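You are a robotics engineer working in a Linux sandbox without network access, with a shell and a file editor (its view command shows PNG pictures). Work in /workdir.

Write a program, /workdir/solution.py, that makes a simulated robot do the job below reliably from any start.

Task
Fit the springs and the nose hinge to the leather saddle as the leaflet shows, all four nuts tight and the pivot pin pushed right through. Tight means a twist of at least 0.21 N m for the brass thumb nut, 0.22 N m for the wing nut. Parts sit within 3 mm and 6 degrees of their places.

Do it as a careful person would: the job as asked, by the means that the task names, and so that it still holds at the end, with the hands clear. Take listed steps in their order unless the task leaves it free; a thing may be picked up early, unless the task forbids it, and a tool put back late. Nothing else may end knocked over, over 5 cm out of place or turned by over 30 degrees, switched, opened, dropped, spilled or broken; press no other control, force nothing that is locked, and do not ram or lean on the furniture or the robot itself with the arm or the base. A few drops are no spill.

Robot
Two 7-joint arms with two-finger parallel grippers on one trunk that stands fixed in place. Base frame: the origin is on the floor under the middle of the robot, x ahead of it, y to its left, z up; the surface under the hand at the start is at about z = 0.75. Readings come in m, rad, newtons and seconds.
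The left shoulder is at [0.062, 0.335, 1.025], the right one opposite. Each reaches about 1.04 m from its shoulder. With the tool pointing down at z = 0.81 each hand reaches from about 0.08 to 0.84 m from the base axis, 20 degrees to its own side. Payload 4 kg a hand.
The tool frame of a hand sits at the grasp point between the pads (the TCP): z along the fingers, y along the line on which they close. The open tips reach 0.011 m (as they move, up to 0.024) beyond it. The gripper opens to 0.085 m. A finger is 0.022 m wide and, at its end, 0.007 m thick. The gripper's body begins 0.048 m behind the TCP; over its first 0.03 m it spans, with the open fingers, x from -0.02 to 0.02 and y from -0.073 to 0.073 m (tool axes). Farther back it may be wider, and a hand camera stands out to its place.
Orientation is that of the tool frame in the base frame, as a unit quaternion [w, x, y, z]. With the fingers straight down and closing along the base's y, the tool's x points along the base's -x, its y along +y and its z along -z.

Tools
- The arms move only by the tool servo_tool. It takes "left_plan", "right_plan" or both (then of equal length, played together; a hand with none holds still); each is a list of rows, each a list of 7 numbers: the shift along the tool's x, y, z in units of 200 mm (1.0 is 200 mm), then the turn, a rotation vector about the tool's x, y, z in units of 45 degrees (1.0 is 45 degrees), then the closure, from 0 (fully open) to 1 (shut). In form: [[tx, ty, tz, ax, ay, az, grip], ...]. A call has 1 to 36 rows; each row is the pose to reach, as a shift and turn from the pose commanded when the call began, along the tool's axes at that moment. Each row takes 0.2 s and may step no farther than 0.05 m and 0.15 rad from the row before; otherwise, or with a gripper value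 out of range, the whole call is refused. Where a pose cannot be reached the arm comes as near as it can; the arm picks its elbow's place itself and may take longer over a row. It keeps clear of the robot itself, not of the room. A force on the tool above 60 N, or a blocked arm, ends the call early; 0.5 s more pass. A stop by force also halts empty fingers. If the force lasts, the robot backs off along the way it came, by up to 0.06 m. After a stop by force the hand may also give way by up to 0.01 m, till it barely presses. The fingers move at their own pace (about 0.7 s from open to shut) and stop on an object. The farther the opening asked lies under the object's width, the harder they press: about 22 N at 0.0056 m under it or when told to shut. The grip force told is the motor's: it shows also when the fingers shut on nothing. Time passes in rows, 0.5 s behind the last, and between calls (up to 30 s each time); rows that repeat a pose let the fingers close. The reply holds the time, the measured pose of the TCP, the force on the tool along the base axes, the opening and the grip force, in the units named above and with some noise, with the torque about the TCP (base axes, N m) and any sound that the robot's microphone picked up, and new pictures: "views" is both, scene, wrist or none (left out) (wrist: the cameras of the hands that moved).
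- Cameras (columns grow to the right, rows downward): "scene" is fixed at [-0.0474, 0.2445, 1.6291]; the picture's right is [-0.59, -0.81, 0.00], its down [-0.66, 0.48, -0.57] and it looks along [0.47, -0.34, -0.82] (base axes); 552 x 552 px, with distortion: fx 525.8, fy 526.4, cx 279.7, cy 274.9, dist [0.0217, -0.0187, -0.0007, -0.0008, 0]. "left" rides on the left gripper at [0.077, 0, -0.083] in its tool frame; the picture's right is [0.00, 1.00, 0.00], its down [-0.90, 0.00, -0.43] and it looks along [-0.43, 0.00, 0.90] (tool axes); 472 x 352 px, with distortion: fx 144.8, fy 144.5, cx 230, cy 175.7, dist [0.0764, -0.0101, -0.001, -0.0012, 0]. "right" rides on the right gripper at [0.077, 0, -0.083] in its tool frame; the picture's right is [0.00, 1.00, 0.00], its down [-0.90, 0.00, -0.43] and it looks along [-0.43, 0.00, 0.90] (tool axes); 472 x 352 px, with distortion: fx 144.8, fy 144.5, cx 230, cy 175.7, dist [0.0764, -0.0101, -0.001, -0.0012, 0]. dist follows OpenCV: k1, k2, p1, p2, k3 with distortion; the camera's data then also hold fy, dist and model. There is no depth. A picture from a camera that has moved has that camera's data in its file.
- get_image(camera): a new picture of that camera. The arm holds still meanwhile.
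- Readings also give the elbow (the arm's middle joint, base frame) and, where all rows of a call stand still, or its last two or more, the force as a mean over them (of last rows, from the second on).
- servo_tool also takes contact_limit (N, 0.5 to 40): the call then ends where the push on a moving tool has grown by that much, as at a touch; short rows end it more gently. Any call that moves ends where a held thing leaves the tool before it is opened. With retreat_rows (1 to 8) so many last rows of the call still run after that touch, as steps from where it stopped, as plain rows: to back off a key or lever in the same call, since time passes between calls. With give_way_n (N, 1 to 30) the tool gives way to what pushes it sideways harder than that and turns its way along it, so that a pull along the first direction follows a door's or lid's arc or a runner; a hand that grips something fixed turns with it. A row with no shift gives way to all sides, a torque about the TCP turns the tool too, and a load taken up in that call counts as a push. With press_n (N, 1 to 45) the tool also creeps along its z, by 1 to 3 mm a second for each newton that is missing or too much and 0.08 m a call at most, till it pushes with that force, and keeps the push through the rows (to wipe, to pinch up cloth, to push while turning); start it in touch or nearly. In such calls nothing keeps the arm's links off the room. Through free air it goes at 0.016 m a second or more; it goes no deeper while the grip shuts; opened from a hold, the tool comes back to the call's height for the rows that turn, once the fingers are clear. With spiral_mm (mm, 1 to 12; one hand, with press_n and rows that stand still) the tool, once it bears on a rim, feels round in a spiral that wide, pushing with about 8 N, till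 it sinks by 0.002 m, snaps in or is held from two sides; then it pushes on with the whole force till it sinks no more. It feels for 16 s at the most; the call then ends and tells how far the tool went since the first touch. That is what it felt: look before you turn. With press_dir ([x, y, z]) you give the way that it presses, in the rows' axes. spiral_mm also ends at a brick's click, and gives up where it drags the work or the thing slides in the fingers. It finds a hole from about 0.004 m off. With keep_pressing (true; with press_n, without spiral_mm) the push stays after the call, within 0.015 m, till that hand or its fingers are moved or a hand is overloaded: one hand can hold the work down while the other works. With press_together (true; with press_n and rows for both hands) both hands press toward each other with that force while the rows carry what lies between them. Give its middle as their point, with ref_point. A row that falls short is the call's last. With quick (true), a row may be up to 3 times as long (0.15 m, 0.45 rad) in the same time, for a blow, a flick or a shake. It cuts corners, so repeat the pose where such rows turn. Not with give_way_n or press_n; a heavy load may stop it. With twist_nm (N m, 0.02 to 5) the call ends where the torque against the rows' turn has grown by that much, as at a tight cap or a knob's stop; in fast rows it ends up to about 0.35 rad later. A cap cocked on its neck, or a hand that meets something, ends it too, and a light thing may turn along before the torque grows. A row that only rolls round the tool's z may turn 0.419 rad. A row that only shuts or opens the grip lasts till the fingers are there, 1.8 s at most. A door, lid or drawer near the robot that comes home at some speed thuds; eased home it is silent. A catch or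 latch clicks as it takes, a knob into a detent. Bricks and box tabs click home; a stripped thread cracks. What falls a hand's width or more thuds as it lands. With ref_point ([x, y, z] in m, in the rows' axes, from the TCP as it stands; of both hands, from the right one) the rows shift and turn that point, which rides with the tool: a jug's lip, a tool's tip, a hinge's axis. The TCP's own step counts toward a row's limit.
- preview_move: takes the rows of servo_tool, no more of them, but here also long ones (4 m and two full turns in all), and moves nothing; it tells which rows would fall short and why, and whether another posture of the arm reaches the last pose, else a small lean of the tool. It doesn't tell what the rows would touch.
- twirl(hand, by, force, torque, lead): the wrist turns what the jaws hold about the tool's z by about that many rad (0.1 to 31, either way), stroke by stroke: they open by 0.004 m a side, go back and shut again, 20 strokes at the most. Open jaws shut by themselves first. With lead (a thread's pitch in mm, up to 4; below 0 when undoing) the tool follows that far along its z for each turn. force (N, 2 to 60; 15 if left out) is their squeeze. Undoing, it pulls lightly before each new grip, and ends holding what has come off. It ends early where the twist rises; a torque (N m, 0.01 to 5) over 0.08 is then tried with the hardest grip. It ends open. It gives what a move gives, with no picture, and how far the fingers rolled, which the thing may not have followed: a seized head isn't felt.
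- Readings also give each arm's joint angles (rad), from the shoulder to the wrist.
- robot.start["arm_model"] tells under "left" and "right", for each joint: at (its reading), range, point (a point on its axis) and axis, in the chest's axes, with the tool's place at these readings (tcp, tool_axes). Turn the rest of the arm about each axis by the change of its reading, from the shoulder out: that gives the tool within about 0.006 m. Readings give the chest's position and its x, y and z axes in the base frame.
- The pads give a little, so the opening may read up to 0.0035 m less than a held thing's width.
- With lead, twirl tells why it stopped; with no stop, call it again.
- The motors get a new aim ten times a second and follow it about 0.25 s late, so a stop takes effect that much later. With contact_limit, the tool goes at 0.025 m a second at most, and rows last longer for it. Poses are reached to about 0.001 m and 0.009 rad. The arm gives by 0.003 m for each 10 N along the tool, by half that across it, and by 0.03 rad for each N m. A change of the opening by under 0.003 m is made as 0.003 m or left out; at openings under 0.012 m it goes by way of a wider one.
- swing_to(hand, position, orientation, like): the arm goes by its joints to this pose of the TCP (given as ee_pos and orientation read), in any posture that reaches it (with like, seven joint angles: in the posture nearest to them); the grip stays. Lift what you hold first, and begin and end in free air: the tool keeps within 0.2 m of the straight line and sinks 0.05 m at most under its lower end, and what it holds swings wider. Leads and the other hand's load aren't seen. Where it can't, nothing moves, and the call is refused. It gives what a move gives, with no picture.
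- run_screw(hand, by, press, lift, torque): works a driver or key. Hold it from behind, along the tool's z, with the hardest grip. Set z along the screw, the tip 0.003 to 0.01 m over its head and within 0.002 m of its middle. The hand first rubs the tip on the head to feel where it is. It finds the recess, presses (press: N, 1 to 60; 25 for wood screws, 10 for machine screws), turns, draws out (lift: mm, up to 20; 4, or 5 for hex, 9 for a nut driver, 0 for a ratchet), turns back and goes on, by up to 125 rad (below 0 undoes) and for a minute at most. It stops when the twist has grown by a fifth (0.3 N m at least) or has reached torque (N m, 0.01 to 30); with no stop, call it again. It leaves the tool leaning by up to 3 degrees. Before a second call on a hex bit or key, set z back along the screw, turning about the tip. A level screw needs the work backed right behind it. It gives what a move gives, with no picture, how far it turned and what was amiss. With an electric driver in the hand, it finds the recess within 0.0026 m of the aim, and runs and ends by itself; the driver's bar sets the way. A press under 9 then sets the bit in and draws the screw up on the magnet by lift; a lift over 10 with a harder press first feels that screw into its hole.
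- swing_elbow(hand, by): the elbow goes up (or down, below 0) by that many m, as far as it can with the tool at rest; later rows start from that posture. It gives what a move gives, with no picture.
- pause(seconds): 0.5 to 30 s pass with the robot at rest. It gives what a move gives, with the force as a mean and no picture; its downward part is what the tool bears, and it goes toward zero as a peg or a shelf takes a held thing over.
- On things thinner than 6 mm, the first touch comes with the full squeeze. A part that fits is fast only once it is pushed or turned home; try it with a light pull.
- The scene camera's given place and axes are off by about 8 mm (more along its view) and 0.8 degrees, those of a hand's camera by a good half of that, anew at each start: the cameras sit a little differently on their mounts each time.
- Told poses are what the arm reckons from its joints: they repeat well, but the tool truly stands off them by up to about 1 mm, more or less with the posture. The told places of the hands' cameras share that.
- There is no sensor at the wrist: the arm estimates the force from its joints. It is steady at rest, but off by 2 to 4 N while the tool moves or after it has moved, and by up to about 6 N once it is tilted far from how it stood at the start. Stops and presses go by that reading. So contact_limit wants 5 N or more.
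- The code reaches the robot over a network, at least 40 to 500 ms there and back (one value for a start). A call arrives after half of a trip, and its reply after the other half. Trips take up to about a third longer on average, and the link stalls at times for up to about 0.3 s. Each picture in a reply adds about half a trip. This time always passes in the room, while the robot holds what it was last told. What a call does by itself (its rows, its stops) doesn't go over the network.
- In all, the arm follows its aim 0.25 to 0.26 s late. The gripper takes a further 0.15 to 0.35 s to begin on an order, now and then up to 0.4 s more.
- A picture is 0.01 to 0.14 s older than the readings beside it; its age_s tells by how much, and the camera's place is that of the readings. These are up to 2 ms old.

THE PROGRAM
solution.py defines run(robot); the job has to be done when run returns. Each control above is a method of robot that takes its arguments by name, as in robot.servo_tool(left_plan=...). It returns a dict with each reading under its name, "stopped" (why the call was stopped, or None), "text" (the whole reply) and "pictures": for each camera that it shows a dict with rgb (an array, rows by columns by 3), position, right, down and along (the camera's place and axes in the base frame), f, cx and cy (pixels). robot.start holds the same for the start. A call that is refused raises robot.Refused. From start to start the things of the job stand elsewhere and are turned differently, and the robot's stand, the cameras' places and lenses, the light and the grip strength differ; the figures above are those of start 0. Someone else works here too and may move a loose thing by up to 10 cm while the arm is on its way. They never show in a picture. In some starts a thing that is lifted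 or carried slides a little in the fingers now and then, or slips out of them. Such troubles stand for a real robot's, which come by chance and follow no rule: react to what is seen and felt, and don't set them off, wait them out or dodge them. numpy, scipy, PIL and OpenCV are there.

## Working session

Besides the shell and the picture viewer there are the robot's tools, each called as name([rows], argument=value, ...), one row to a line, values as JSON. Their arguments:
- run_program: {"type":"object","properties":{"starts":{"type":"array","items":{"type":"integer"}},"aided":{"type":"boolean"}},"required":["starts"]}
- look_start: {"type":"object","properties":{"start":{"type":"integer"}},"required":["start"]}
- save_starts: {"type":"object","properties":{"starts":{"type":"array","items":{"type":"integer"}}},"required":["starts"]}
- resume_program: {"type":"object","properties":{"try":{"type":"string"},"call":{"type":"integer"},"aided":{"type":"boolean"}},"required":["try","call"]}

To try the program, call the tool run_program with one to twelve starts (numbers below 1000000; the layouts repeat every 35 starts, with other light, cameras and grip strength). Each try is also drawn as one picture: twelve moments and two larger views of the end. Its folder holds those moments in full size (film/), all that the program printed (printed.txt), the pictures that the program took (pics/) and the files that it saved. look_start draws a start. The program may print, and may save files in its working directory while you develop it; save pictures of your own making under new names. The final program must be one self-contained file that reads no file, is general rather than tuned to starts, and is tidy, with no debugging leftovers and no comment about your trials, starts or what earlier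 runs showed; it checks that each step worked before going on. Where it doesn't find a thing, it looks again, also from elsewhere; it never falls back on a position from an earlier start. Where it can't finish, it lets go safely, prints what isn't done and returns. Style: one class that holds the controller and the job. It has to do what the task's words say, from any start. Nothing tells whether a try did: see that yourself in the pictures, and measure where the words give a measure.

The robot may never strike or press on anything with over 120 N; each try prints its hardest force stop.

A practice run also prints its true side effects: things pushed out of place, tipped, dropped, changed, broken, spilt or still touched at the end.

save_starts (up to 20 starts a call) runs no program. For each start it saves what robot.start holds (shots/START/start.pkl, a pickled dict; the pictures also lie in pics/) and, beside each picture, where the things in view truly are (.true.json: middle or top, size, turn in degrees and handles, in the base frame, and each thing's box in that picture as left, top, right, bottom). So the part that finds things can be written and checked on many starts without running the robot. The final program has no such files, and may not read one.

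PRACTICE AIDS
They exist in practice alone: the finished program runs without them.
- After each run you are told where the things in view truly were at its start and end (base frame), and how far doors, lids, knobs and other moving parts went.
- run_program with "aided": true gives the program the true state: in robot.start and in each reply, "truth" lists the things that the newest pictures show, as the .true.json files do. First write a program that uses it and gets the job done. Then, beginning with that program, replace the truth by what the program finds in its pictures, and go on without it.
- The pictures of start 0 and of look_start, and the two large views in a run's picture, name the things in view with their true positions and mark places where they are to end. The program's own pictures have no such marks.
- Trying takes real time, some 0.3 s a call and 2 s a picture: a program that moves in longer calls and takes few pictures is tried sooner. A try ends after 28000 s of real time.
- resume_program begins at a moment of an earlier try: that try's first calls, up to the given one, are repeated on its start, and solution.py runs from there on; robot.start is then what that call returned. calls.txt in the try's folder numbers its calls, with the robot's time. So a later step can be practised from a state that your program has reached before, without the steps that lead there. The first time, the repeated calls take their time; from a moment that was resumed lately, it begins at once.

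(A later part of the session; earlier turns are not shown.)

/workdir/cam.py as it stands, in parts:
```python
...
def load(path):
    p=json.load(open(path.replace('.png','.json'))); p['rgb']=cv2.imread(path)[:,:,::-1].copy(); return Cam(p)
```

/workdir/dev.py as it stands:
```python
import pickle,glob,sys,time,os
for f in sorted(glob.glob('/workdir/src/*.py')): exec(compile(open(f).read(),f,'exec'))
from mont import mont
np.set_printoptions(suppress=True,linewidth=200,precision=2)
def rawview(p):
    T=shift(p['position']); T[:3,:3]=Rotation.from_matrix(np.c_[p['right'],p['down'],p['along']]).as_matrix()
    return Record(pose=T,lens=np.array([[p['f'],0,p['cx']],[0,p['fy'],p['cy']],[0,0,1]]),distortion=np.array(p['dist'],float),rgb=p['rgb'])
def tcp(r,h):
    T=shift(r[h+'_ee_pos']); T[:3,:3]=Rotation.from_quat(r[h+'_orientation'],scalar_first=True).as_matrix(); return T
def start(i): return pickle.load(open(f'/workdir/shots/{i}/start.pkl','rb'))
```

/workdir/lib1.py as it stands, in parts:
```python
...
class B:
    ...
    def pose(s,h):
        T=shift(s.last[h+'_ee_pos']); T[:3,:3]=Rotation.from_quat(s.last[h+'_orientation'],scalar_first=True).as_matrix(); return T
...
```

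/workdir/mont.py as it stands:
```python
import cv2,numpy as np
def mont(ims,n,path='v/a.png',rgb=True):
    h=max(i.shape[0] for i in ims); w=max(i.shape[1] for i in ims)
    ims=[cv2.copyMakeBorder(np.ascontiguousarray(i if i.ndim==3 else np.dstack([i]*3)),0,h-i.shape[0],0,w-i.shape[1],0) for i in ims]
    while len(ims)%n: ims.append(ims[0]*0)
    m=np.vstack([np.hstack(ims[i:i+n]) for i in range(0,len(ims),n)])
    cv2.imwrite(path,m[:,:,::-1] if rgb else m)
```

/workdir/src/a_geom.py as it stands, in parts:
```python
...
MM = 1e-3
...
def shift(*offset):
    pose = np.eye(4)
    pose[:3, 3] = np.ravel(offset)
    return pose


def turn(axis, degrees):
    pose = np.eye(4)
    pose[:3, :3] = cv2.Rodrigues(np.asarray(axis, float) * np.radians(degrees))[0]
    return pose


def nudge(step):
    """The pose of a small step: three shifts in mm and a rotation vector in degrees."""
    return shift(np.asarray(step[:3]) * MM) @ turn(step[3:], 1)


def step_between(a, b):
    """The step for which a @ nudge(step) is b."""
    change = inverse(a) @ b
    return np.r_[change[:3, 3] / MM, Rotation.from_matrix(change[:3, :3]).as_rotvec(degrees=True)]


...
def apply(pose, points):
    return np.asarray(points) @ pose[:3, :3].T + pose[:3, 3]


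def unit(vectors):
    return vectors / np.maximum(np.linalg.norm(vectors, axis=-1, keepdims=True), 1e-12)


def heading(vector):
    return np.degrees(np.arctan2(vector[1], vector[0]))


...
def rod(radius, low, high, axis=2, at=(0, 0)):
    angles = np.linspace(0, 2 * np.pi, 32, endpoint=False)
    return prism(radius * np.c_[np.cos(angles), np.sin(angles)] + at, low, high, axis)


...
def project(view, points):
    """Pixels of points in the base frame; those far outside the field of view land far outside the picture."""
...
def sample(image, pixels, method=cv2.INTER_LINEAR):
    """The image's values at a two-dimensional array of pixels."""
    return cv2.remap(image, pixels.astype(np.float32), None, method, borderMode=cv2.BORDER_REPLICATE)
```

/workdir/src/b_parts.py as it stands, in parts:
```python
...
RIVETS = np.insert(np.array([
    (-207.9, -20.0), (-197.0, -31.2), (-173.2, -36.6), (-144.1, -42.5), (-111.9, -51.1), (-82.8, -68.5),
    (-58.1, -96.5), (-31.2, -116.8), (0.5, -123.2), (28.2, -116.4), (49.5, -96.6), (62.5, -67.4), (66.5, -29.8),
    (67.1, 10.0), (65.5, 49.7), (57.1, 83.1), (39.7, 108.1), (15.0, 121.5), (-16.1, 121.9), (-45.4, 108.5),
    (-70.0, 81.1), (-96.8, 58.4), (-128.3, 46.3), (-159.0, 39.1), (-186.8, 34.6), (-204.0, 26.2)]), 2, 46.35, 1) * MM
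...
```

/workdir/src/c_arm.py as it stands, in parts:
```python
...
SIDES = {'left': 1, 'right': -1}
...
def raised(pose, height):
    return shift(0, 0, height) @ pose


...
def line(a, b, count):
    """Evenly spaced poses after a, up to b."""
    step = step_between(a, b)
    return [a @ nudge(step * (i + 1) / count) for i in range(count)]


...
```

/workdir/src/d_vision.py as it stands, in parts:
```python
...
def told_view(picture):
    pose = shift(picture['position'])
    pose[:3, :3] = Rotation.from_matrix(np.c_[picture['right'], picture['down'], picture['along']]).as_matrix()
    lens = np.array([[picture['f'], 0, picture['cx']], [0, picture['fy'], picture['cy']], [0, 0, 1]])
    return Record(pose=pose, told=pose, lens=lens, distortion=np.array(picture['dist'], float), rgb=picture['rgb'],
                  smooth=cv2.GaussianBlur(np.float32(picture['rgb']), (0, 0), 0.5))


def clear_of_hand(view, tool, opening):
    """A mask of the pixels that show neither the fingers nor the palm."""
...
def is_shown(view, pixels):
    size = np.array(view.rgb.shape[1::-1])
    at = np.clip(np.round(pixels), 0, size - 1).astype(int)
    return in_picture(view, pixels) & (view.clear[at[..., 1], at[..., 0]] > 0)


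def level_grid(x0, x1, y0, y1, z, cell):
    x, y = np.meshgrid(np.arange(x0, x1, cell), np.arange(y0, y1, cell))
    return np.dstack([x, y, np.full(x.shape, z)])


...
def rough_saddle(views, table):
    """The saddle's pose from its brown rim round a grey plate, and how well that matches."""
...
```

run_program(starts=[0,1,5,8,14,22], aided=true)

```text
start 0: the program ran to its end; ended at 69 s after 28 calls; force stops 0; side effects: none; picture: runs/026_start0/film.png
truly, at the start (base frame, m): coil spring middle [0.655, 0.037, 0.769], turned -90.0 degrees; spring cup middle [0.761, 0.066, 0.757], turned -172.0 degrees; thick leather washer middle [0.44, 0.12, 0.77], turned -90.0 degrees; coil spring middle [0.565, 0.114, 0.794], turned 123.0 degrees; spring cup middle [0.299, 0.14, 0.757], turned 141.0 degrees; thick leather washer middle [0.44, 0.055, 0.77], turned -90.0 degrees; spring cross bar middle [0.473, -0.56, 0.783], turned -11.0 degrees; thick leather washer middle [0.375, 0.12, 0.77], turned -90.0 degrees; hinge spacer middle [0.511, 0.128, 0.765], turned 155.0 degrees; thick leather washer middle [0.375, 0.055, 0.77], turned -90.0 degrees; hinge spacer middle [0.726, 0.149, 0.755], turned 16.0 degrees; nose hinge middle [0.493, -0.477, 0.782], turned -86.0 degrees; pivot block middle [0.622, -0.35, 0.787], turned -1.0 degrees; pivot pin middle [0.623, -0.413, 0.78], turned -86.0 degrees; brass thumb nut middle [0.575, 0.197, 0.767], turned -90.0 degrees; brass thumb nut middle [0.507, 0.197, 0.767], turned -90.0 degrees
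truly, at the end (base frame, m): coil spring middle [0.655, 0.037, 0.769], turned -90.0 degrees; spring cup middle [0.761, 0.066, 0.757], turned -172.0 degrees; thick leather washer middle [0.44, 0.12, 0.77], turned -90.0 degrees; coil spring middle [0.565, 0.114, 0.794], turned 123.0 degrees; spring cup middle [0.299, 0.14, 0.757], turned 141.0 degrees; thick leather washer middle [0.44, 0.055, 0.77], turned -90.0 degrees; spring cross bar middle [0.473, -0.56, 0.783], turned -11.0 degrees; thick leather washer middle [0.375, 0.12, 0.77], turned -90.0 degrees; hinge spacer middle [0.511, 0.128, 0.765], turned 155.0 degrees; thick leather washer middle [0.375, 0.055, 0.77], turned -90.0 degrees; hinge spacer middle [0.726, 0.149, 0.755], turned 16.0 degrees; nose hinge middle [0.493, -0.477, 0.782], turned -86.0 degrees; pivot block middle [0.622, -0.35, 0.787], turned -1.0 degrees; pivot pin middle [0.623, -0.413, 0.78], turned -86.0 degrees; brass thumb nut middle [0.575, 0.197, 0.767], turned -90.0 degrees; brass thumb nut middle [0.507, 0.197, 0.767], turned -90.0 degrees

start 1: the program ran to its end; ended at 59 s after 28 calls; force stops 0; side effects: none; picture: runs/026_start1/film.png
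truly, at the start (base frame, m): coil spring middle [0.691, 0.201, 0.784], turned -106.0 degrees; spring cup middle [0.369, 0.169, 0.758], turned -33.0 degrees; thick leather washer middle [0.49, 0.27, 0.77], turned -90.0 degrees; coil spring middle [0.638, 0.257, 0.794], turned -84.0 degrees; spring cup middle [0.735, 0.283, 0.757], turned -67.0 degrees; thick leather washer middle [0.49, 0.205, 0.77], turned -90.0 degrees; spring cross bar middle [0.698, -0.288, 0.766], turned -88.0 degrees; thick leather washer middle [0.425, 0.27, 0.77], turned -90.0 degrees; hinge spacer middle [0.429, 0.44, 0.755], turned 42.0 degrees; thick leather washer middle [0.425, 0.205, 0.77], turned -90.0 degrees; hinge spacer middle [0.791, 0.417, 0.755], turned 106.0 degrees; nose hinge middle [0.486, -0.357, 0.782], turned -90.0 degrees; pivot block middle [0.532, -0.19, 0.763], turned -81.0 degrees; pivot pin middle [0.62, -0.303, 0.78], turned -90.0 degrees; brass thumb nut middle [0.625, 0.347, 0.767], turned -90.0 degrees; brass thumb nut middle [0.557, 0.347, 0.767], turned -90.0 degrees
truly, at the end (base frame, m): coil spring middle [0.691, 0.201, 0.784], turned -106.0 degrees; spring cup middle [0.369, 0.169, 0.758], turned -33.0 degrees; thick leather washer middle [0.49, 0.27, 0.77], turned -90.0 degrees; coil spring middle [0.638, 0.257, 0.794], turned -84.0 degrees; spring cup middle [0.735, 0.283, 0.757], turned -67.0 degrees; thick leather washer middle [0.49, 0.205, 0.77], turned -90.0 degrees; spring cross bar middle [0.698, -0.288, 0.766], turned -88.0 degrees; thick leather washer middle [0.425, 0.27, 0.77], turned -90.0 degrees; hinge spacer middle [0.429, 0.44, 0.755], turned 42.0 degrees; thick leather washer middle [0.425, 0.205, 0.77], turned -90.0 degrees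; hinge spacer middle [0.791, 0.417, 0.755], turned 106.0 degrees; nose hinge middle [0.486, -0.357, 0.782], turned -90.0 degrees; pivot block middle [0.532, -0.19, 0.763], turned -81.0 degrees; pivot pin middle [0.62, -0.303, 0.78], turned -90.0 degrees; brass thumb nut middle [0.625, 0.347, 0.767], turned -90.0 degrees; brass thumb nut middle [0.557, 0.347, 0.767], turned -90.0 degrees

start 5: the program ran to its end; ended at 62 s after 28 calls; force stops 0; side effects: none; picture: runs/026_start5/film.png
truly, at the start (base frame, m): coil spring middle [0.625, 0.155, 0.794], turned -90.0 degrees; spring cup middle [0.359, 0.317, 0.757], turned -97.0 degrees; thick leather washer middle [0.49, 0.22, 0.77], turned -90.0 degrees; coil spring middle [0.825, 0.113, 0.784], turned -99.0 degrees; spring cup middle [0.763, 0.087, 0.757], turned -87.0 degrees; thick leather washer middle [0.49, 0.155, 0.77], turned -90.0 degrees; spring cross bar middle [0.594, -0.517, 0.766], turned -3.0 degrees; thick leather washer middle [0.425, 0.22, 0.77], turned -90.0 degrees; hinge spacer middle [0.626, 0.345, 0.758], turned 1.0 degrees; thick leather washer middle [0.425, 0.155, 0.77], turned -90.0 degrees; hinge spacer middle [0.674, 0.208, 0.758], turned 87.0 degrees; nose hinge middle [0.469, -0.408, 0.782], turned 74.0 degrees; pivot block middle [0.585, -0.233, 0.777], turned 38.0 degrees; pivot pin middle [0.647, -0.325, 0.78], turned -90.0 degrees; brass thumb nut middle [0.625, 0.297, 0.767], turned -90.0 degrees; brass thumb nut middle [0.557, 0.297, 0.767], turned -90.0 degrees
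truly, at the end (base frame, m): coil spring middle [0.625, 0.155, 0.794], turned -90.0 degrees; spring cup middle [0.359, 0.317, 0.757], turned -97.0 degrees; thick leather washer middle [0.49, 0.22, 0.77], turned -90.0 degrees; coil spring middle [0.825, 0.113, 0.784], turned -99.0 degrees; spring cup middle [0.763, 0.087, 0.757], turned -87.0 degrees; thick leather washer middle [0.49, 0.155, 0.77], turned -90.0 degrees; spring cross bar middle [0.594, -0.517, 0.766], turned -3.0 degrees; thick leather washer middle [0.425, 0.22, 0.77], turned -90.0 degrees; hinge spacer middle [0.626, 0.345, 0.758], turned 1.0 degrees; thick leather washer middle [0.425, 0.155, 0.77], turned -90.0 degrees; hinge spacer middle [0.674, 0.208, 0.758], turned 87.0 degrees; nose hinge middle [0.469, -0.408, 0.782], turned 74.0 degrees; pivot block middle [0.585, -0.233, 0.777], turned 38.0 degrees; pivot pin middle [0.647, -0.325, 0.78], turned -90.0 degrees; brass thumb nut middle [0.625, 0.297, 0.767], turned -90.0 degrees; brass thumb nut middle [0.557, 0.297, 0.767], turned -90.0 degrees

start 8: the program ran to its end; ended at 64 s after 28 calls; force stops 0; side effects: none; picture: runs/026_start8/film.png
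truly, at the start (base frame, m): coil spring middle [0.685, 0.074, 0.794], turned 12.0 degrees; spring cup middle [0.509, 0.048, 0.758], turned -81.0 degrees; thick leather washer middle [0.54, 0.17, 0.77], turned -90.0 degrees; coil spring middle [0.77, 0.172, 0.784], turned -60.0 degrees; spring cup middle [0.768, 0.29, 0.757], turned 158.0 degrees; thick leather washer middle [0.54, 0.105, 0.77], turned -90.0 degrees; spring cross bar middle [0.554, -0.55, 0.775], turned 167.0 degrees; thick leather washer middle [0.475, 0.17, 0.77], turned -90.0 degrees; hinge spacer middle [0.401, 0.227, 0.755], turned 151.0 degrees; thick leather washer middle [0.475, 0.105, 0.77], turned -90.0 degrees; hinge spacer middle [0.424, 0.073, 0.758], turned 91.0 degrees; nose hinge middle [0.537, -0.424, 0.782], turned -80.0 degrees; pivot block middle [0.403, -0.17, 0.777], turned -165.0 degrees; pivot pin middle [0.64, -0.347, 0.78], turned -71.0 degrees; brass thumb nut middle [0.675, 0.247, 0.767], turned -90.0 degrees; brass thumb nut middle [0.607, 0.247, 0.767], turned -90.0 degrees
truly, at the end (base frame, m): coil spring middle [0.685, 0.074, 0.794], turned 12.0 degrees; spring cup middle [0.509, 0.048, 0.758], turned -81.0 degrees; thick leather washer middle [0.54, 0.17, 0.77], turned -90.0 degrees; coil spring middle [0.77, 0.172, 0.784], turned -60.0 degrees; spring cup middle [0.768, 0.29, 0.757], turned 158.0 degrees; thick leather washer middle [0.54, 0.105, 0.77], turned -90.0 degrees; spring cross bar middle [0.554, -0.55, 0.775], turned 167.0 degrees; thick leather washer middle [0.475, 0.17, 0.77], turned -90.0 degrees; hinge spacer middle [0.401, 0.227, 0.755], turned 151.0 degrees; thick leather washer middle [0.475, 0.105, 0.77], turned -90.0 degrees; hinge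 spacer middle [0.424, 0.073, 0.758], turned 91.0 degrees; nose hinge middle [0.537, -0.424, 0.782], turned -80.0 degrees; pivot block middle [0.403, -0.17, 0.777], turned -165.0 degrees; pivot pin middle [0.64, -0.347, 0.78], turned -71.0 degrees; brass thumb nut middle [0.675, 0.247, 0.767], turned -90.0 degrees; brass thumb nut middle [0.607, 0.247, 0.767], turned -90.0 degrees

start 14: the program ran to its end; ended at 69 s after 28 calls; force stops 0; side effects: none; picture: runs/026_start14/film.png
truly, at the start (base frame, m): coil spring middle [0.709, 0.121, 0.784], turned 161.0 degrees; spring cup middle [0.476, 0.331, 0.757], turned 106.0 degrees; thick leather washer middle [0.49, 0.17, 0.77], turned -90.0 degrees; coil spring middle [0.652, 0.181, 0.794], turned 5.0 degrees; spring cup middle [0.367, 0.218, 0.758], turned 178.0 degrees; thick leather washer middle [0.49, 0.105, 0.77], turned -90.0 degrees; spring cross bar middle [0.63, -0.539, 0.776], turned -78.0 degrees; thick leather washer middle [0.425, 0.17, 0.77], turned -90.0 degrees; hinge spacer middle [0.355, 0.145, 0.755], turned -153.0 degrees; thick leather washer middle [0.425, 0.105, 0.77], turned -90.0 degrees; hinge spacer middle [0.593, 0.342, 0.755], turned 54.0 degrees; nose hinge middle [0.49, -0.432, 0.782], turned -92.0 degrees; pivot block middle [0.84, -0.338, 0.777], turned 131.0 degrees; pivot pin middle [0.626, -0.382, 0.78], turned -92.0 degrees; brass thumb nut middle [0.625, 0.247, 0.767], turned -90.0 degrees; brass thumb nut middle [0.557, 0.247, 0.767], turned -90.0 degrees
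truly, at the end (base frame, m): coil spring middle [0.709, 0.121, 0.784], turned 161.0 degrees; spring cup middle [0.476, 0.331, 0.757], turned 106.0 degrees; thick leather washer middle [0.49, 0.17, 0.77], turned -90.0 degrees; coil spring middle [0.652, 0.181, 0.794], turned 5.0 degrees; spring cup middle [0.367, 0.218, 0.758], turned 178.0 degrees; thick leather washer middle [0.49, 0.105, 0.77], turned -90.0 degrees; spring cross bar middle [0.63, -0.539, 0.776], turned -78.0 degrees; thick leather washer middle [0.425, 0.17, 0.77], turned -90.0 degrees; hinge spacer middle [0.355, 0.145, 0.755], turned -153.0 degrees; thick leather washer middle [0.425, 0.105, 0.77], turned -90.0 degrees; hinge spacer middle [0.593, 0.342, 0.755], turned 54.0 degrees; nose hinge middle [0.49, -0.432, 0.782], turned -92.0 degrees; pivot block middle [0.84, -0.338, 0.777], turned 131.0 degrees; pivot pin middle [0.626, -0.382, 0.78], turned -92.0 degrees; brass thumb nut middle [0.625, 0.247, 0.767], turned -90.0 degrees; brass thumb nut middle [0.557, 0.247, 0.767], turned -90.0 degrees

start 22: the program ran to its end; ended at 60 s after 28 calls; force stops 0; side effects: none; picture: runs/026_start22/film.png
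truly, at the start (base frame, m): coil spring middle [0.739, 0.044, 0.794], turned 120.0 degrees; spring cup middle [0.642, 0.0, 0.762], turned -95.0 degrees; thick leather washer middle [0.572, 0.11, 0.77], turned -87.0 degrees; coil spring middle [0.87, 0.118, 0.784], turned 12.0 degrees; spring cup middle [0.662, 0.283, 0.757], turned -3.0 degrees; thick leather washer middle [0.575, 0.045, 0.77], turned -87.0 degrees; spring cross bar middle [0.661, -0.656, 0.771], turned -44.0 degrees; thick leather washer middle [0.507, 0.107, 0.77], turned -87.0 degrees; hinge spacer middle [0.445, -0.068, 0.755], turned -134.0 degrees; thick leather washer middle [0.51, 0.042, 0.77], turned -87.0 degrees; hinge spacer middle [0.807, 0.121, 0.755], turned 47.0 degrees; nose hinge middle [0.635, -0.49, 0.782], turned -106.0 degrees; pivot block middle [0.464, -0.437, 0.777], turned -58.0 degrees; pivot pin middle [0.779, -0.475, 0.78], turned -106.0 degrees; brass thumb nut middle [0.703, 0.194, 0.767], turned -87.0 degrees; brass thumb nut middle [0.635, 0.19, 0.767], turned -87.0 degrees
truly, at the end (base frame, m): coil spring middle [0.739, 0.044, 0.794], turned 120.0 degrees; spring cup middle [0.642, 0.0, 0.762], turned -95.0 degrees; thick leather washer middle [0.572, 0.11, 0.77], turned -87.0 degrees; coil spring middle [0.87, 0.118, 0.784], turned 12.0 degrees; spring cup middle [0.662, 0.283, 0.757], turned -3.0 degrees; thick leather washer middle [0.575, 0.045, 0.77], turned -87.0 degrees; spring cross bar middle [0.661, -0.656, 0.771], turned -44.0 degrees; thick leather washer middle [0.507, 0.107, 0.77], turned -87.0 degrees; hinge spacer middle [0.445, -0.068, 0.755], turned -134.0 degrees; thick leather washer middle [0.51, 0.042, 0.77], turned -87.0 degrees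; hinge spacer middle [0.807, 0.121, 0.755], turned 47.0 degrees; nose hinge middle [0.635, -0.49, 0.782], turned -106.0 degrees; pivot block middle [0.464, -0.437, 0.777], turned -58.0 degrees; pivot pin middle [0.779, -0.475, 0.78], turned -106.0 degrees; brass thumb nut middle [0.703, 0.194, 0.767], turned -87.0 degrees; brass thumb nut middle [0.635, 0.19, 0.767], turned -87.0 degrees
```

```bash
cd /workdir; ls -ld --time-style=full-iso runs/* | tail -6
```

```text
drwxr-xr-x 4 agent agent 4096 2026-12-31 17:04:39.101572536 +0000 runs/026_start0
drwxr-xr-x 4 agent agent 4096 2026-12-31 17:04:34.561572345 +0000 runs/026_start1
drwxr-xr-x 4 agent agent 4096 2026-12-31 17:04:38.981572531 +0000 runs/026_start14
drwxr-xr-x 4 agent agent 4096 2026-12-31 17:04:46.081572831 +0000 runs/026_start22
drwxr-xr-x 4 agent agent 4096 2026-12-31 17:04:46.125572832 +0000 runs/026_start5
drwxr-xr-x 4 agent agent 4096 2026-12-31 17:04:36.517572427 +0000 runs/026_start8
```

```bash
cd /workdir
cat > t1.py <<'E'
from dev import *
S=pickle.load(open('runs/026_start22/shots.pkl','rb'))
mont([s['rgb'][:300] for s in S[2:]],4)
E
python t1.py
```

```text
(no output)
```

View /workdir/v/a.png

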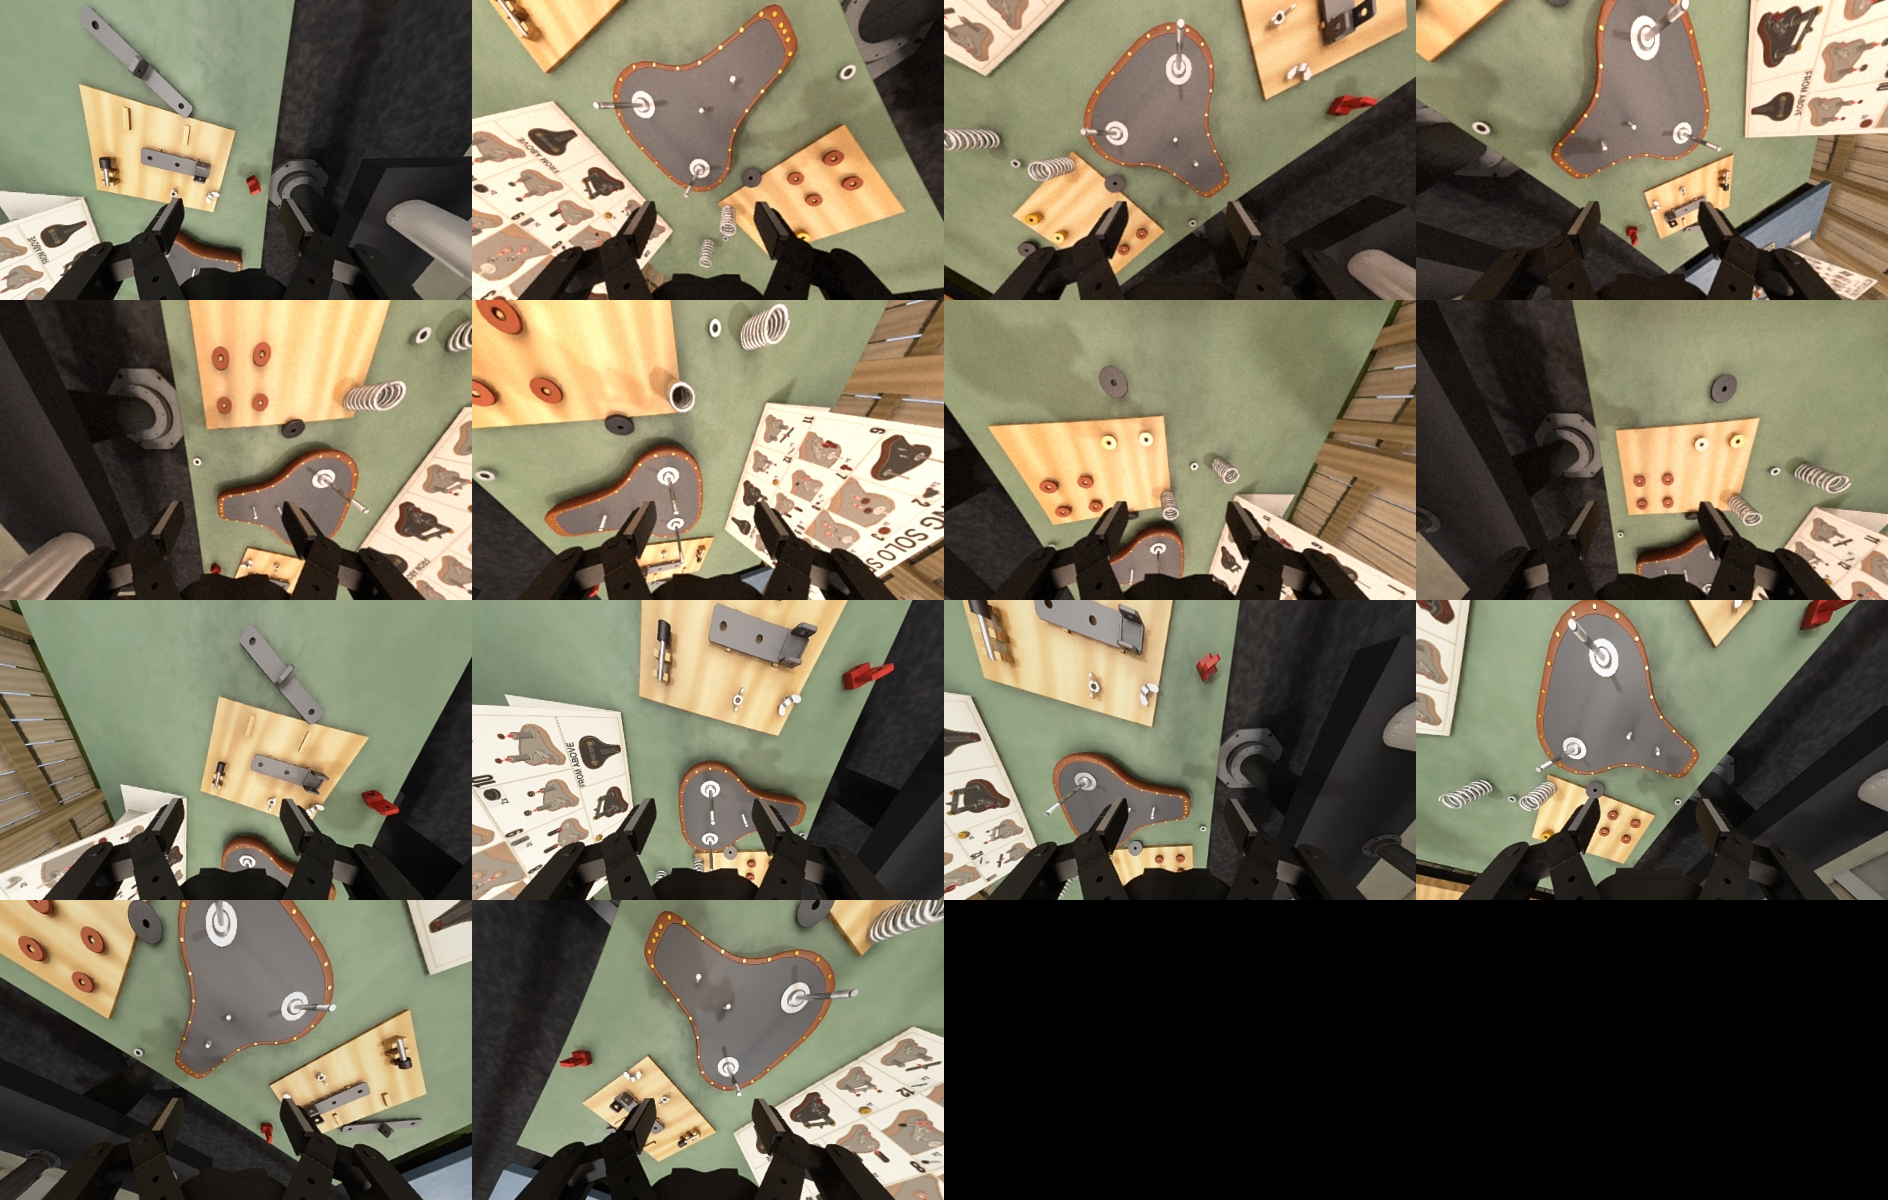

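```bash
cd /workdir && cat >> src/d_vision.py <<'E'


def rivets_seen(view, saddle, scales=(1,)):
    """The brass rivets that a picture shows near a guess of the saddle's pose: their places on it and their pixels."""
    grid = level_grid(-0.245, 0.105, -0.16, 0.16, RIVETS[0, 2], 0.5 * MM)
    pixels = project(view, apply(saddle, grid))
    colour = sample(view.smooth, pixels, cv2.INTER_CUBIC)
    yellow = 1.3 * colour[..., 1] - colour[..., 2]
    blobs = cv2.GaussianBlur(yellow, (0, 0), 3) - cv2.GaussianBlur(yellow, (0, 0), 5)
    peaks = ((blobs == cv2.dilate(blobs, np.ones((17, 17)))) & (blobs > 3) & is_shown(view, pixels)
             & (colour[..., 0] > 1.15 * colour[..., 2]) & (colour[..., 0] > colour[..., 1]))
    spots, pixels = grid[peaks][:, :2], pixels[peaks]
    best = 0, None
    for yaw, scale in itertools.product(range(-8, 9), scales):
        places = apply(turn(Z, yaw), RIVETS)[:, :2] * scale
        offsets = (spots[:, None] - places).reshape(-1, 2)
        offsets = offsets[np.linalg.norm(offsets, axis=1) < 0.03]
        if len(offsets):
            votes = np.exp(-0.5 * ((offsets[:, None] - offsets) ** 2).sum(2) / (1.5 * MM) ** 2).sum(1)
            if votes.max() > best[0]:
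                best = votes.max(), places + offsets[votes.argmax()]
    if best[0] < 4:
        return RIVETS[:0], pixels[:0]
    distances, nearest = cKDTree(spots).query(best[1])
    return RIVETS[distances < 3 * MM], pixels[nearest[distances < 3 * MM]]


def slid(pose, step):
    """A pose moved on the table by x and y (mm) and a turn."""
    return pose @ nudge([step[0], step[1], 0, 0, 0, step[2]])


def softened(errors):
    """Residuals whose squares grow only slowly for outliers."""
    return np.sign(errors) * np.sqrt(4 * np.log1p(errors ** 2 / 4))


def calibrate(views, saddle):
    """The camera's true place on its mount and the saddle's pose, from views taken with one hand."""
    sightings = [(view, *rivets_seen(view, saddle, np.arange(0.94, 1.061, 0.015))) for view in views]
    sightings = [sighting for sighting in sightings if len(sighting[1]) >= 10]
    if len(sightings) < 2:
        return None

    def residuals(x, noise):
        errors = []
        for (view, places, pixels), play in zip(sightings, x[9:].reshape(-1, 6)):
            view.pose = view.told @ nudge(x[:6] + play)
            errors.append((project(view, apply(slid(saddle, x[6:9]), places)) - pixels).ravel() / noise)
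        return np.r_[softened(np.concatenate(errors)), x[:6] / [4, 4, 8, 0.5, 0.5, 0.5],
                     (x[9:].reshape(-1, 6) / [0.5, 0.5, 0.5, 0.05, 0.05, 0.05]).ravel()]

    x = np.zeros(9 + 6 * len(sightings))
    for noise in (2, 0.2):
        x = least_squares(residuals, x, args=(noise,)).x
    return nudge(x[:6]), slid(saddle, x[6:9])


def refine_saddle(view, saddle):
    """The saddle's pose as one calibrated picture shows it, or None if too few rivets agree."""
    places, pixels = rivets_seen(view, saddle)
    if len(places) < 6:
        return None

    def errors(x):
        return (project(view, apply(raised(slid(saddle, x), x[3] * MM), places)) - pixels).ravel()

    x = np.zeros(4)
    for noise in (10, 1, 0.2):
        x = least_squares(lambda x: np.r_[softened(errors(x) / noise), x[3] / 0.3], x).x
    return slid(saddle, x) if (np.abs(errors(x)).reshape(-1, 2).max(1) < 0.8).sum() >= 6 else None
E
cat >> dev.py <<'E'
def survey(run,cache=True):
    f=f'/workdir/runs/{run}/cal.pkl'
    S=pickle.load(open(f'/workdir/runs/{run}/shots.pkl','rb')); vs=[]
    for s in S:
        v=told_view(s); v.clear=clear_of_hand(v,s['pose'],s['width']); v.side=s['hand']; v.tag=s['tag']; v.tool=s['pose']; vs.append(v)
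    if cache and os.path.exists('/workdir/cache/'+run): cal=pickle.load(open('/workdir/cache/'+run,'rb'))
    else:
        T,_=rough_saddle(vs[:2],.75); cal={h:calibrate([v for v in vs if v.side==h and v.tag in (0,1,2)],T) for h in SIDES}
        os.makedirs('/workdir/cache',exist_ok=True); pickle.dump(cal,open('/workdir/cache/'+run,'wb'))
    for v in vs: v.pose=v.told@cal[v.side][0]; v.clear=clear_of_hand(v,v.tool,.085)
    tr=[]
    for s in S:
        for t in s['truth'] or []:
            if not any(o['name']==t['name'] and np.linalg.norm(np.array(o['centre'])-t['centre'])<.005 for o in tr): tr.append(t)
    return vs[2:],cal,tr
E
cat > t1.py <<'E'
from dev import *
for i in (0,1,5,8,14,22):
    t=time.time(); vs,cal,tr=survey(f'026_start{i}',False)
    print(i,round(time.time()-t,1),len(tr),step_between(cal['left'][1],cal['right'][1])[[0,1,5]])
    for h in SIDES:
        m,T=cal[h]; print('  ',step_between(np.eye(4),m),T[:2,3]*1e3,round(heading(T[:3,0]),2),[len(rivets_seen(v,T)[0]) for v in vs if v.side==h],[None if (r:=refine_saddle(v,T)) is None else step_between(T,r)[[0,1]].round(1).tolist() for v in vs if v.side==h and v.tag<5])
print([(t['name'],t['centre'],t['size'],t['yaw']) for t in tr if not any(k in t['name'] for k in('spring','washer','nut','hinge','pivot'))])
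E
python t1.py
```

```text
0 1.4 16 [-0.59 -2.1  -0.49]
   [-3.35 -0.82  1.49  0.01 -0.15  0.02] [ 555.4  -169.06] 0.08 [23, 22, 25, 22, 19, 11, 13] [[0.2, -0.1], [0.0, -0.1], [-0.0, -0.1], [0.3, -0.2], [0.1, -0.8]]
   [-2.4   2.05  9.72 -0.05  0.45  0.13] [ 554.8  -171.16] -0.41 [12, 13, 20, 21, 23, 20, 24] [[1.0, 0.3], [1.2, -0.4], [-0.0, -0.1], [-0.1, 0.1], [0.0, 0.1]]
1 1.3 16 [-0.98 -0.38  0.5 ]
   [-0.39  0.15 -2.88 -0.24  0.21  0.1 ] [605.16 -18.79] -0.3 [26, 20, 22, 21, 18, 5, 0] [[-0.1, -0.0], [0.1, 0.3], [0.2, 0.1], [-0.6, -0.4], [-1.2, 0.6]]
   [ 1.68 -1.59  0.32  0.01  0.18  0.06] [604.17 -19.16] 0.2 [0, 0, 15, 20, 20, 18, 25] [[-1.5, -0.5], [-0.2, 0.2], [0.0, -0.0], [0.1, 0.1], [0.0, 0.0]]
5 1.4 16 [ 0.72 -0.28  0.4 ]
   [ 4.37 -1.43  1.94 -0.29 -0.24 -0.23] [603.57 -70.37] -0.51 [21, 19, 14, 10, 20, 17, 12] [[-0.2, -0.0], [0.2, 0.2], [-0.1, -0.1], [-1.8, -0.5], [-1.5, 1.0]]
   [ 3.64 -0.9  -1.66 -0.12 -0.1  -0.16] [604.29 -70.65] -0.11 [9, 12, 21, 18, 24, 18, 24] [[0.2, 0.1], [0.2, -0.1], [-0.0, -0.1], [-0.0, 0.1], [0.1, -0.0]]
8 1.3 17 [ 2.19 -0.57  0.07]
   [ -0.47  -1.53 -12.27  -0.35  -0.62  -0.12] [ 653.86 -121.3 ] -0.2 [25, 23, 25, 22, 15, 6, 6] [[-0.1, -0.1], [0.0, 0.2], [0.0, -0.0], [-0.4, -0.1], [-0.6, 0.4]]
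   [ 0.51 -4.03  1.66  0.16  0.13  0.1 ] [ 656.05 -121.88] -0.13 [13, 14, 21, 22, 26, 21, 24] [[-0.7, -0.1], [-0.3, -0.6], [0.2, 0.3], [0.0, -0.5], [-0.1, 0.1]]
14 1.3 16 [ 0.8  -2.76 -0.45]
   [-0.81  1.62  4.73  0.02 -0.26 -0.13] [ 604.73 -118.43] 0.22 [26, 21, 22, 22, 21, 12, 9] [[-0.1, 0.1], [0.0, 0.1], [-0.1, 0.1], [0.7, 0.7], [0.3, -0.8]]
   [ 1.09  2.7  -1.59 -0.49  0.24  0.07] [ 605.54 -121.19] -0.23 [7, 9, 21, 19, 23, 18, 24] [[0.3, 0.2], [0.9, -0.3], [0.2, 0.1], [-0.0, 0.0], [0.1, 0.2]]
22 1.3 16 [-1.35 -0.3   0.04]
   [-1.14 -0.16 -8.17  0.1  -0.48 -0.01] [ 706.12 -169.63] -0.17 [26, 26, 21, 21, 18, 9, 5] [[-0.1, 0.1], [0.1, 0.1], [0.1, -0.2], [-0.8, -0.4], [-0.3, 0.3]]
   [  0.05   1.1  -10.19  -0.47  -0.48  -0.27] [ 704.77 -169.93] -0.13 [0, 0, 21, 20, 24, 21, 24] [[0.6, 0.3], [0.4, -0.5], [0.1, 0.0], [-0.1, -0.1], [0.1, 0.1]]
[]
```

```bash
cd /workdir
cat > t1.py <<'E'
from dev import *
pal={'spring cup':(0,0,0),'thick leather washer':(140,60,20),'hinge spacer':(0,150,255),'pivot block':(255,0,0),'brass thumb nut':(200,0,200),'wood':(230,180,60),'table':(0,180,0)}
ims=[]
for i in (0,1,5,8,14,22):
    vs,cal,tr=survey(f'026_start{i}'); im=np.full((400,600,3),255,np.uint8)
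    for h in SIDES:
        T=cal[h][1]; g=[]
        for v in vs:
            if v.side==h and v.tag<3:
                px=project(v,apply(T,level_grid(-.06,.04,-.04,.04,.046,.004))); g.append(np.median(sample(v.smooth,px)[is_shown(v,px)],0))
        print(i,h,np.round(g).astype(int).tolist()); g=np.median(g,0); g/=g.mean()
        W=np.mean([t['centre'] for t in tr if 'washer' in t['name']],0); W[2]=.76
        for v in vs:
            if v.side!=h: continue
            L=[(t['name'],np.array(t['centre'])+[0,0,t['size'][2]*.5*('block' not in t['name'])],t['size'][0]*.33*(.3 if 'block' in t['name'] else 1)) for t in tr if t['name'] in pal]+[('wood',W,.015),('wood',W+[0,.09,0],.02),('table',apply(T,[-.2,.12,0]),.03)]
            for n,c,r in L:
                if np.linalg.norm(c-v.pose[:3,3])>.42: continue
                px=project(v,(c+rod(r,0,0)[:32:2])[None]); col=np.log(sample(v.smooth,px)[is_shown(v,px)]/g+6)
                for q in col: cv2.circle(im,(int(120+(q[0]-q[1])*250),int(350-(q[1]-q[2])*250)),1,pal[n],-1)
    for a in np.arange(-.4,2,.2):
        cv2.line(im,(int(120+a*250),0),(int(120+a*250),400),(220,220,220) if abs(a)>.01 else (0,0,0)); cv2.line(im,(0,int(350-a*250)),(600,int(350-a*250)),(220,220,220) if abs(a)>.01 else (0,0,0))
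    ims.append(im)
mont(ims,3)
E
python t1.py
```

```text
0 left [[103, 101, 104], [99, 97, 98], [106, 105, 106]]
0 right [[92, 87, 83], [121, 114, 111], [107, 102, 99]]
1 left [[118, 121, 129], [111, 113, 121], [121, 123, 132]]
1 right [[125, 125, 131], [132, 131, 138], [134, 134, 142]]
5 left [[158, 154, 153], [165, 162, 161], [186, 181, 179]]
5 right [[121, 123, 129], [137, 139, 145], [128, 130, 136]]
8 left [[82, 85, 86], [93, 95, 95], [106, 110, 111]]
8 right [[108, 105, 106], [120, 117, 118], [93, 90, 92]]
14 left [[132, 124, 120], [127, 118, 114], [131, 123, 118]]
14 right [[116, 112, 113], [128, 124, 125], [105, 102, 103]]
22 left [[135, 119, 112], [136, 120, 111], [148, 131, 122]]
22 right [[128, 122, 119], [127, 121, 118], [117, 113, 111]]
```

View /workdir/v/a.png

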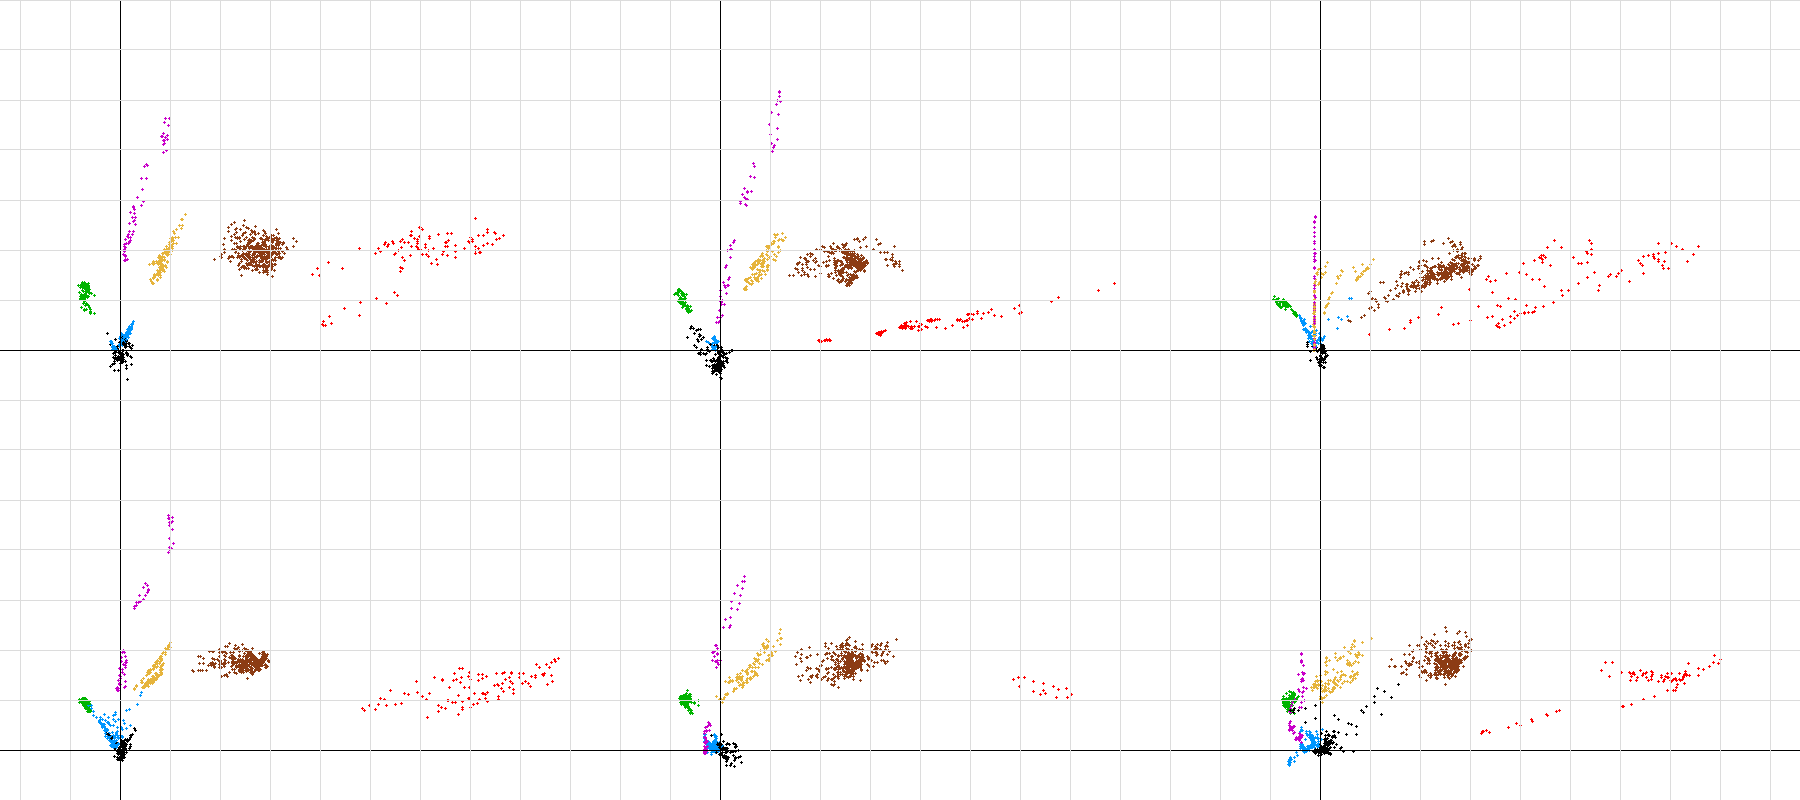

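```bash
cd /workdir && cat > t1.py <<'E'
from dev import *
S=pickle.load(open('runs/026_start5/shots.pkl','rb'))
mont([cv2.resize(s['rgb'][:230],None,fx=1.4,fy=1.4,interpolation=cv2.INTER_CUBIC) for s in [S[2]]+S[5:13]],3)
E
python t1.py
```

```text
(no output)
```

View /workdir/v/a.png

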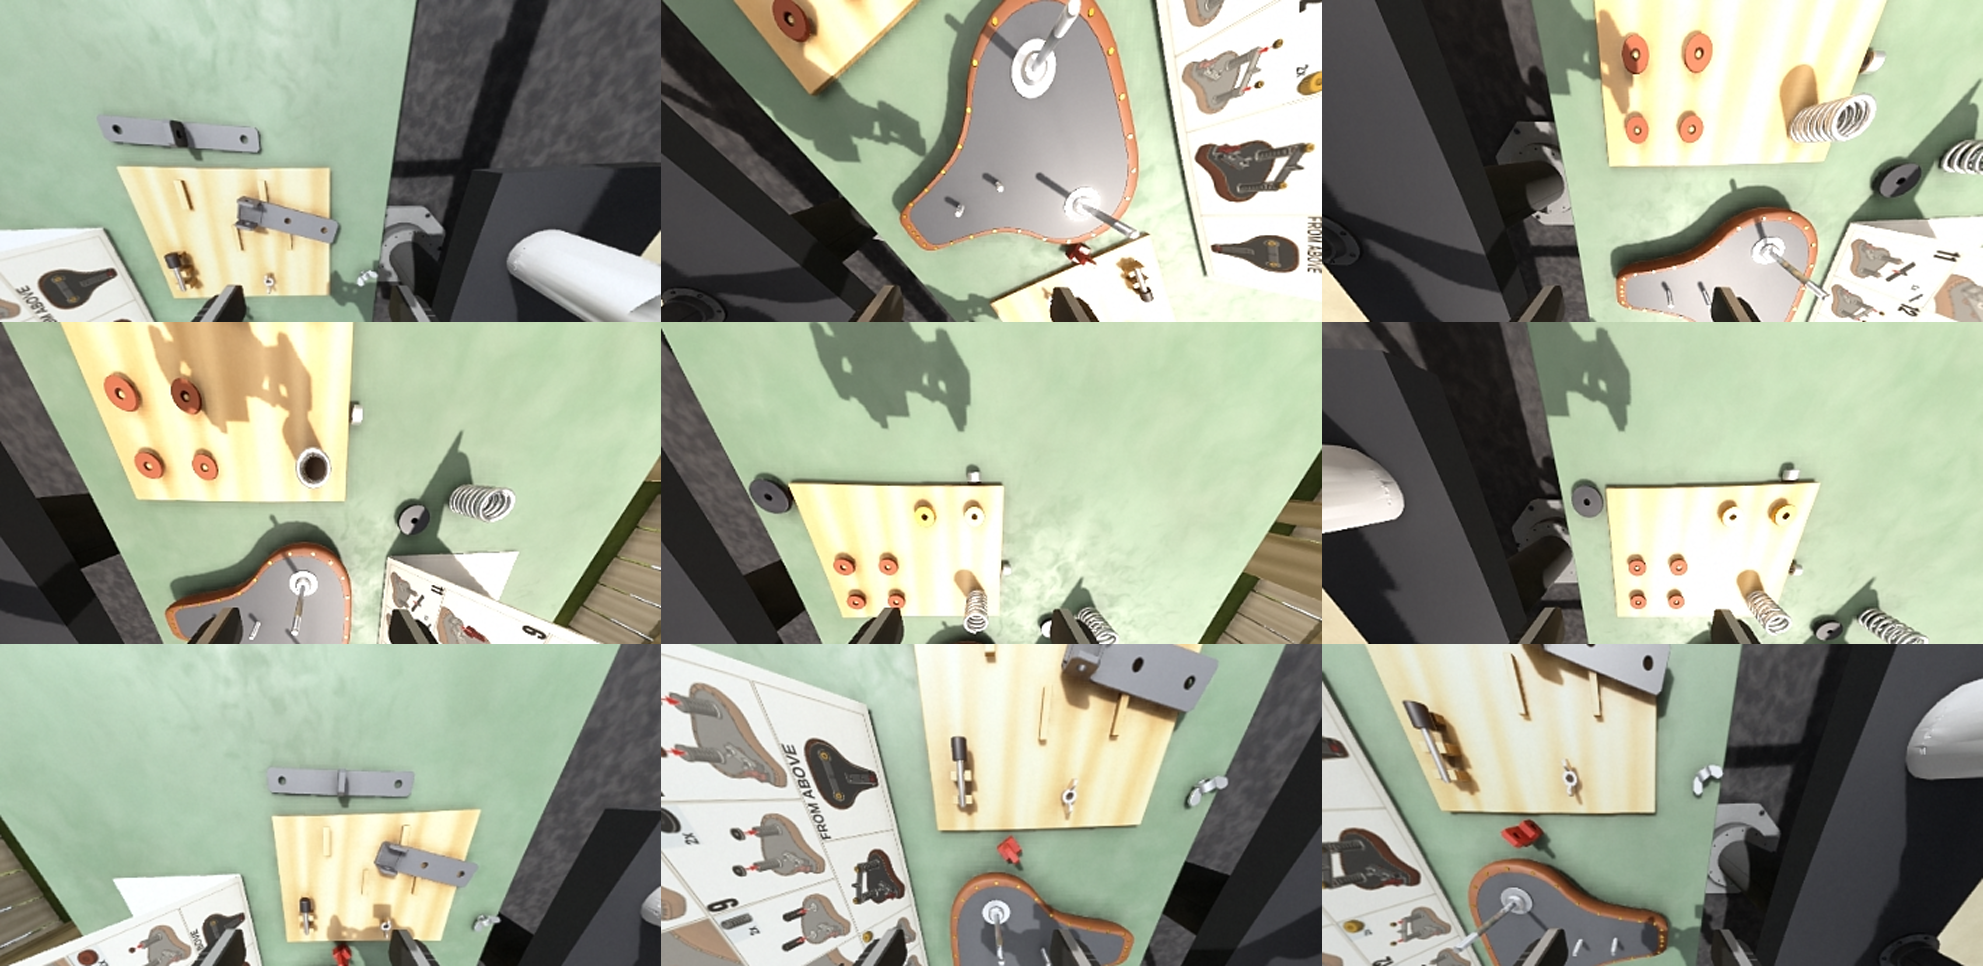

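```bash
cd /workdir
cat > t1.py <<'E'
from dev import *
ims=[]
for run,h,name in(('026_start22','right','pivot pin'),('026_start5','right','pivot pin'),('026_start1','left','thick')):
    vs,cal,tr=survey(run); L=[t for t in tr if name in t['name']]; c=np.mean([t['centre'] for t in L],0); T=shift(c[0],c[1],.75)@turn(Z,L[0]['yaw']+90)
    for z in (.01,.018 if h=='right' else .023):
        x0,y0=(-.26,-.19) if h=='right' else (-.11,-.1)
        g=level_grid(x0,x0+.33,y0,y0+.26,z,.0005); acc=0;W=0
        for v in vs:
            if v.side!=h: continue
            P=apply(T,g); px=project(v,P); w=is_shown(v,px)*unit(v.pose[:3,3]-P)[...,2]**12; acc=acc+sample(v.rgb,px,cv2.INTER_CUBIC)*w[...,None]; W=W+w
        im=(255*(acc/np.maximum(W,1e-9)[...,None]/255)**1.5).astype(np.uint8)
        for a in range(-300,300,10):
            for b in range(-300,300,10): cv2.circle(im,(round(a*2-x0*2000),round(b*2-y0*2000)),3 if a==b==0 else 2 if a%50==0==b%50 else 1,(0,0,255),-1)
        ims.append(im)
mont(ims[::2]+ims[1::2],3)
E
python t1.py
```

```text
(no output)
```

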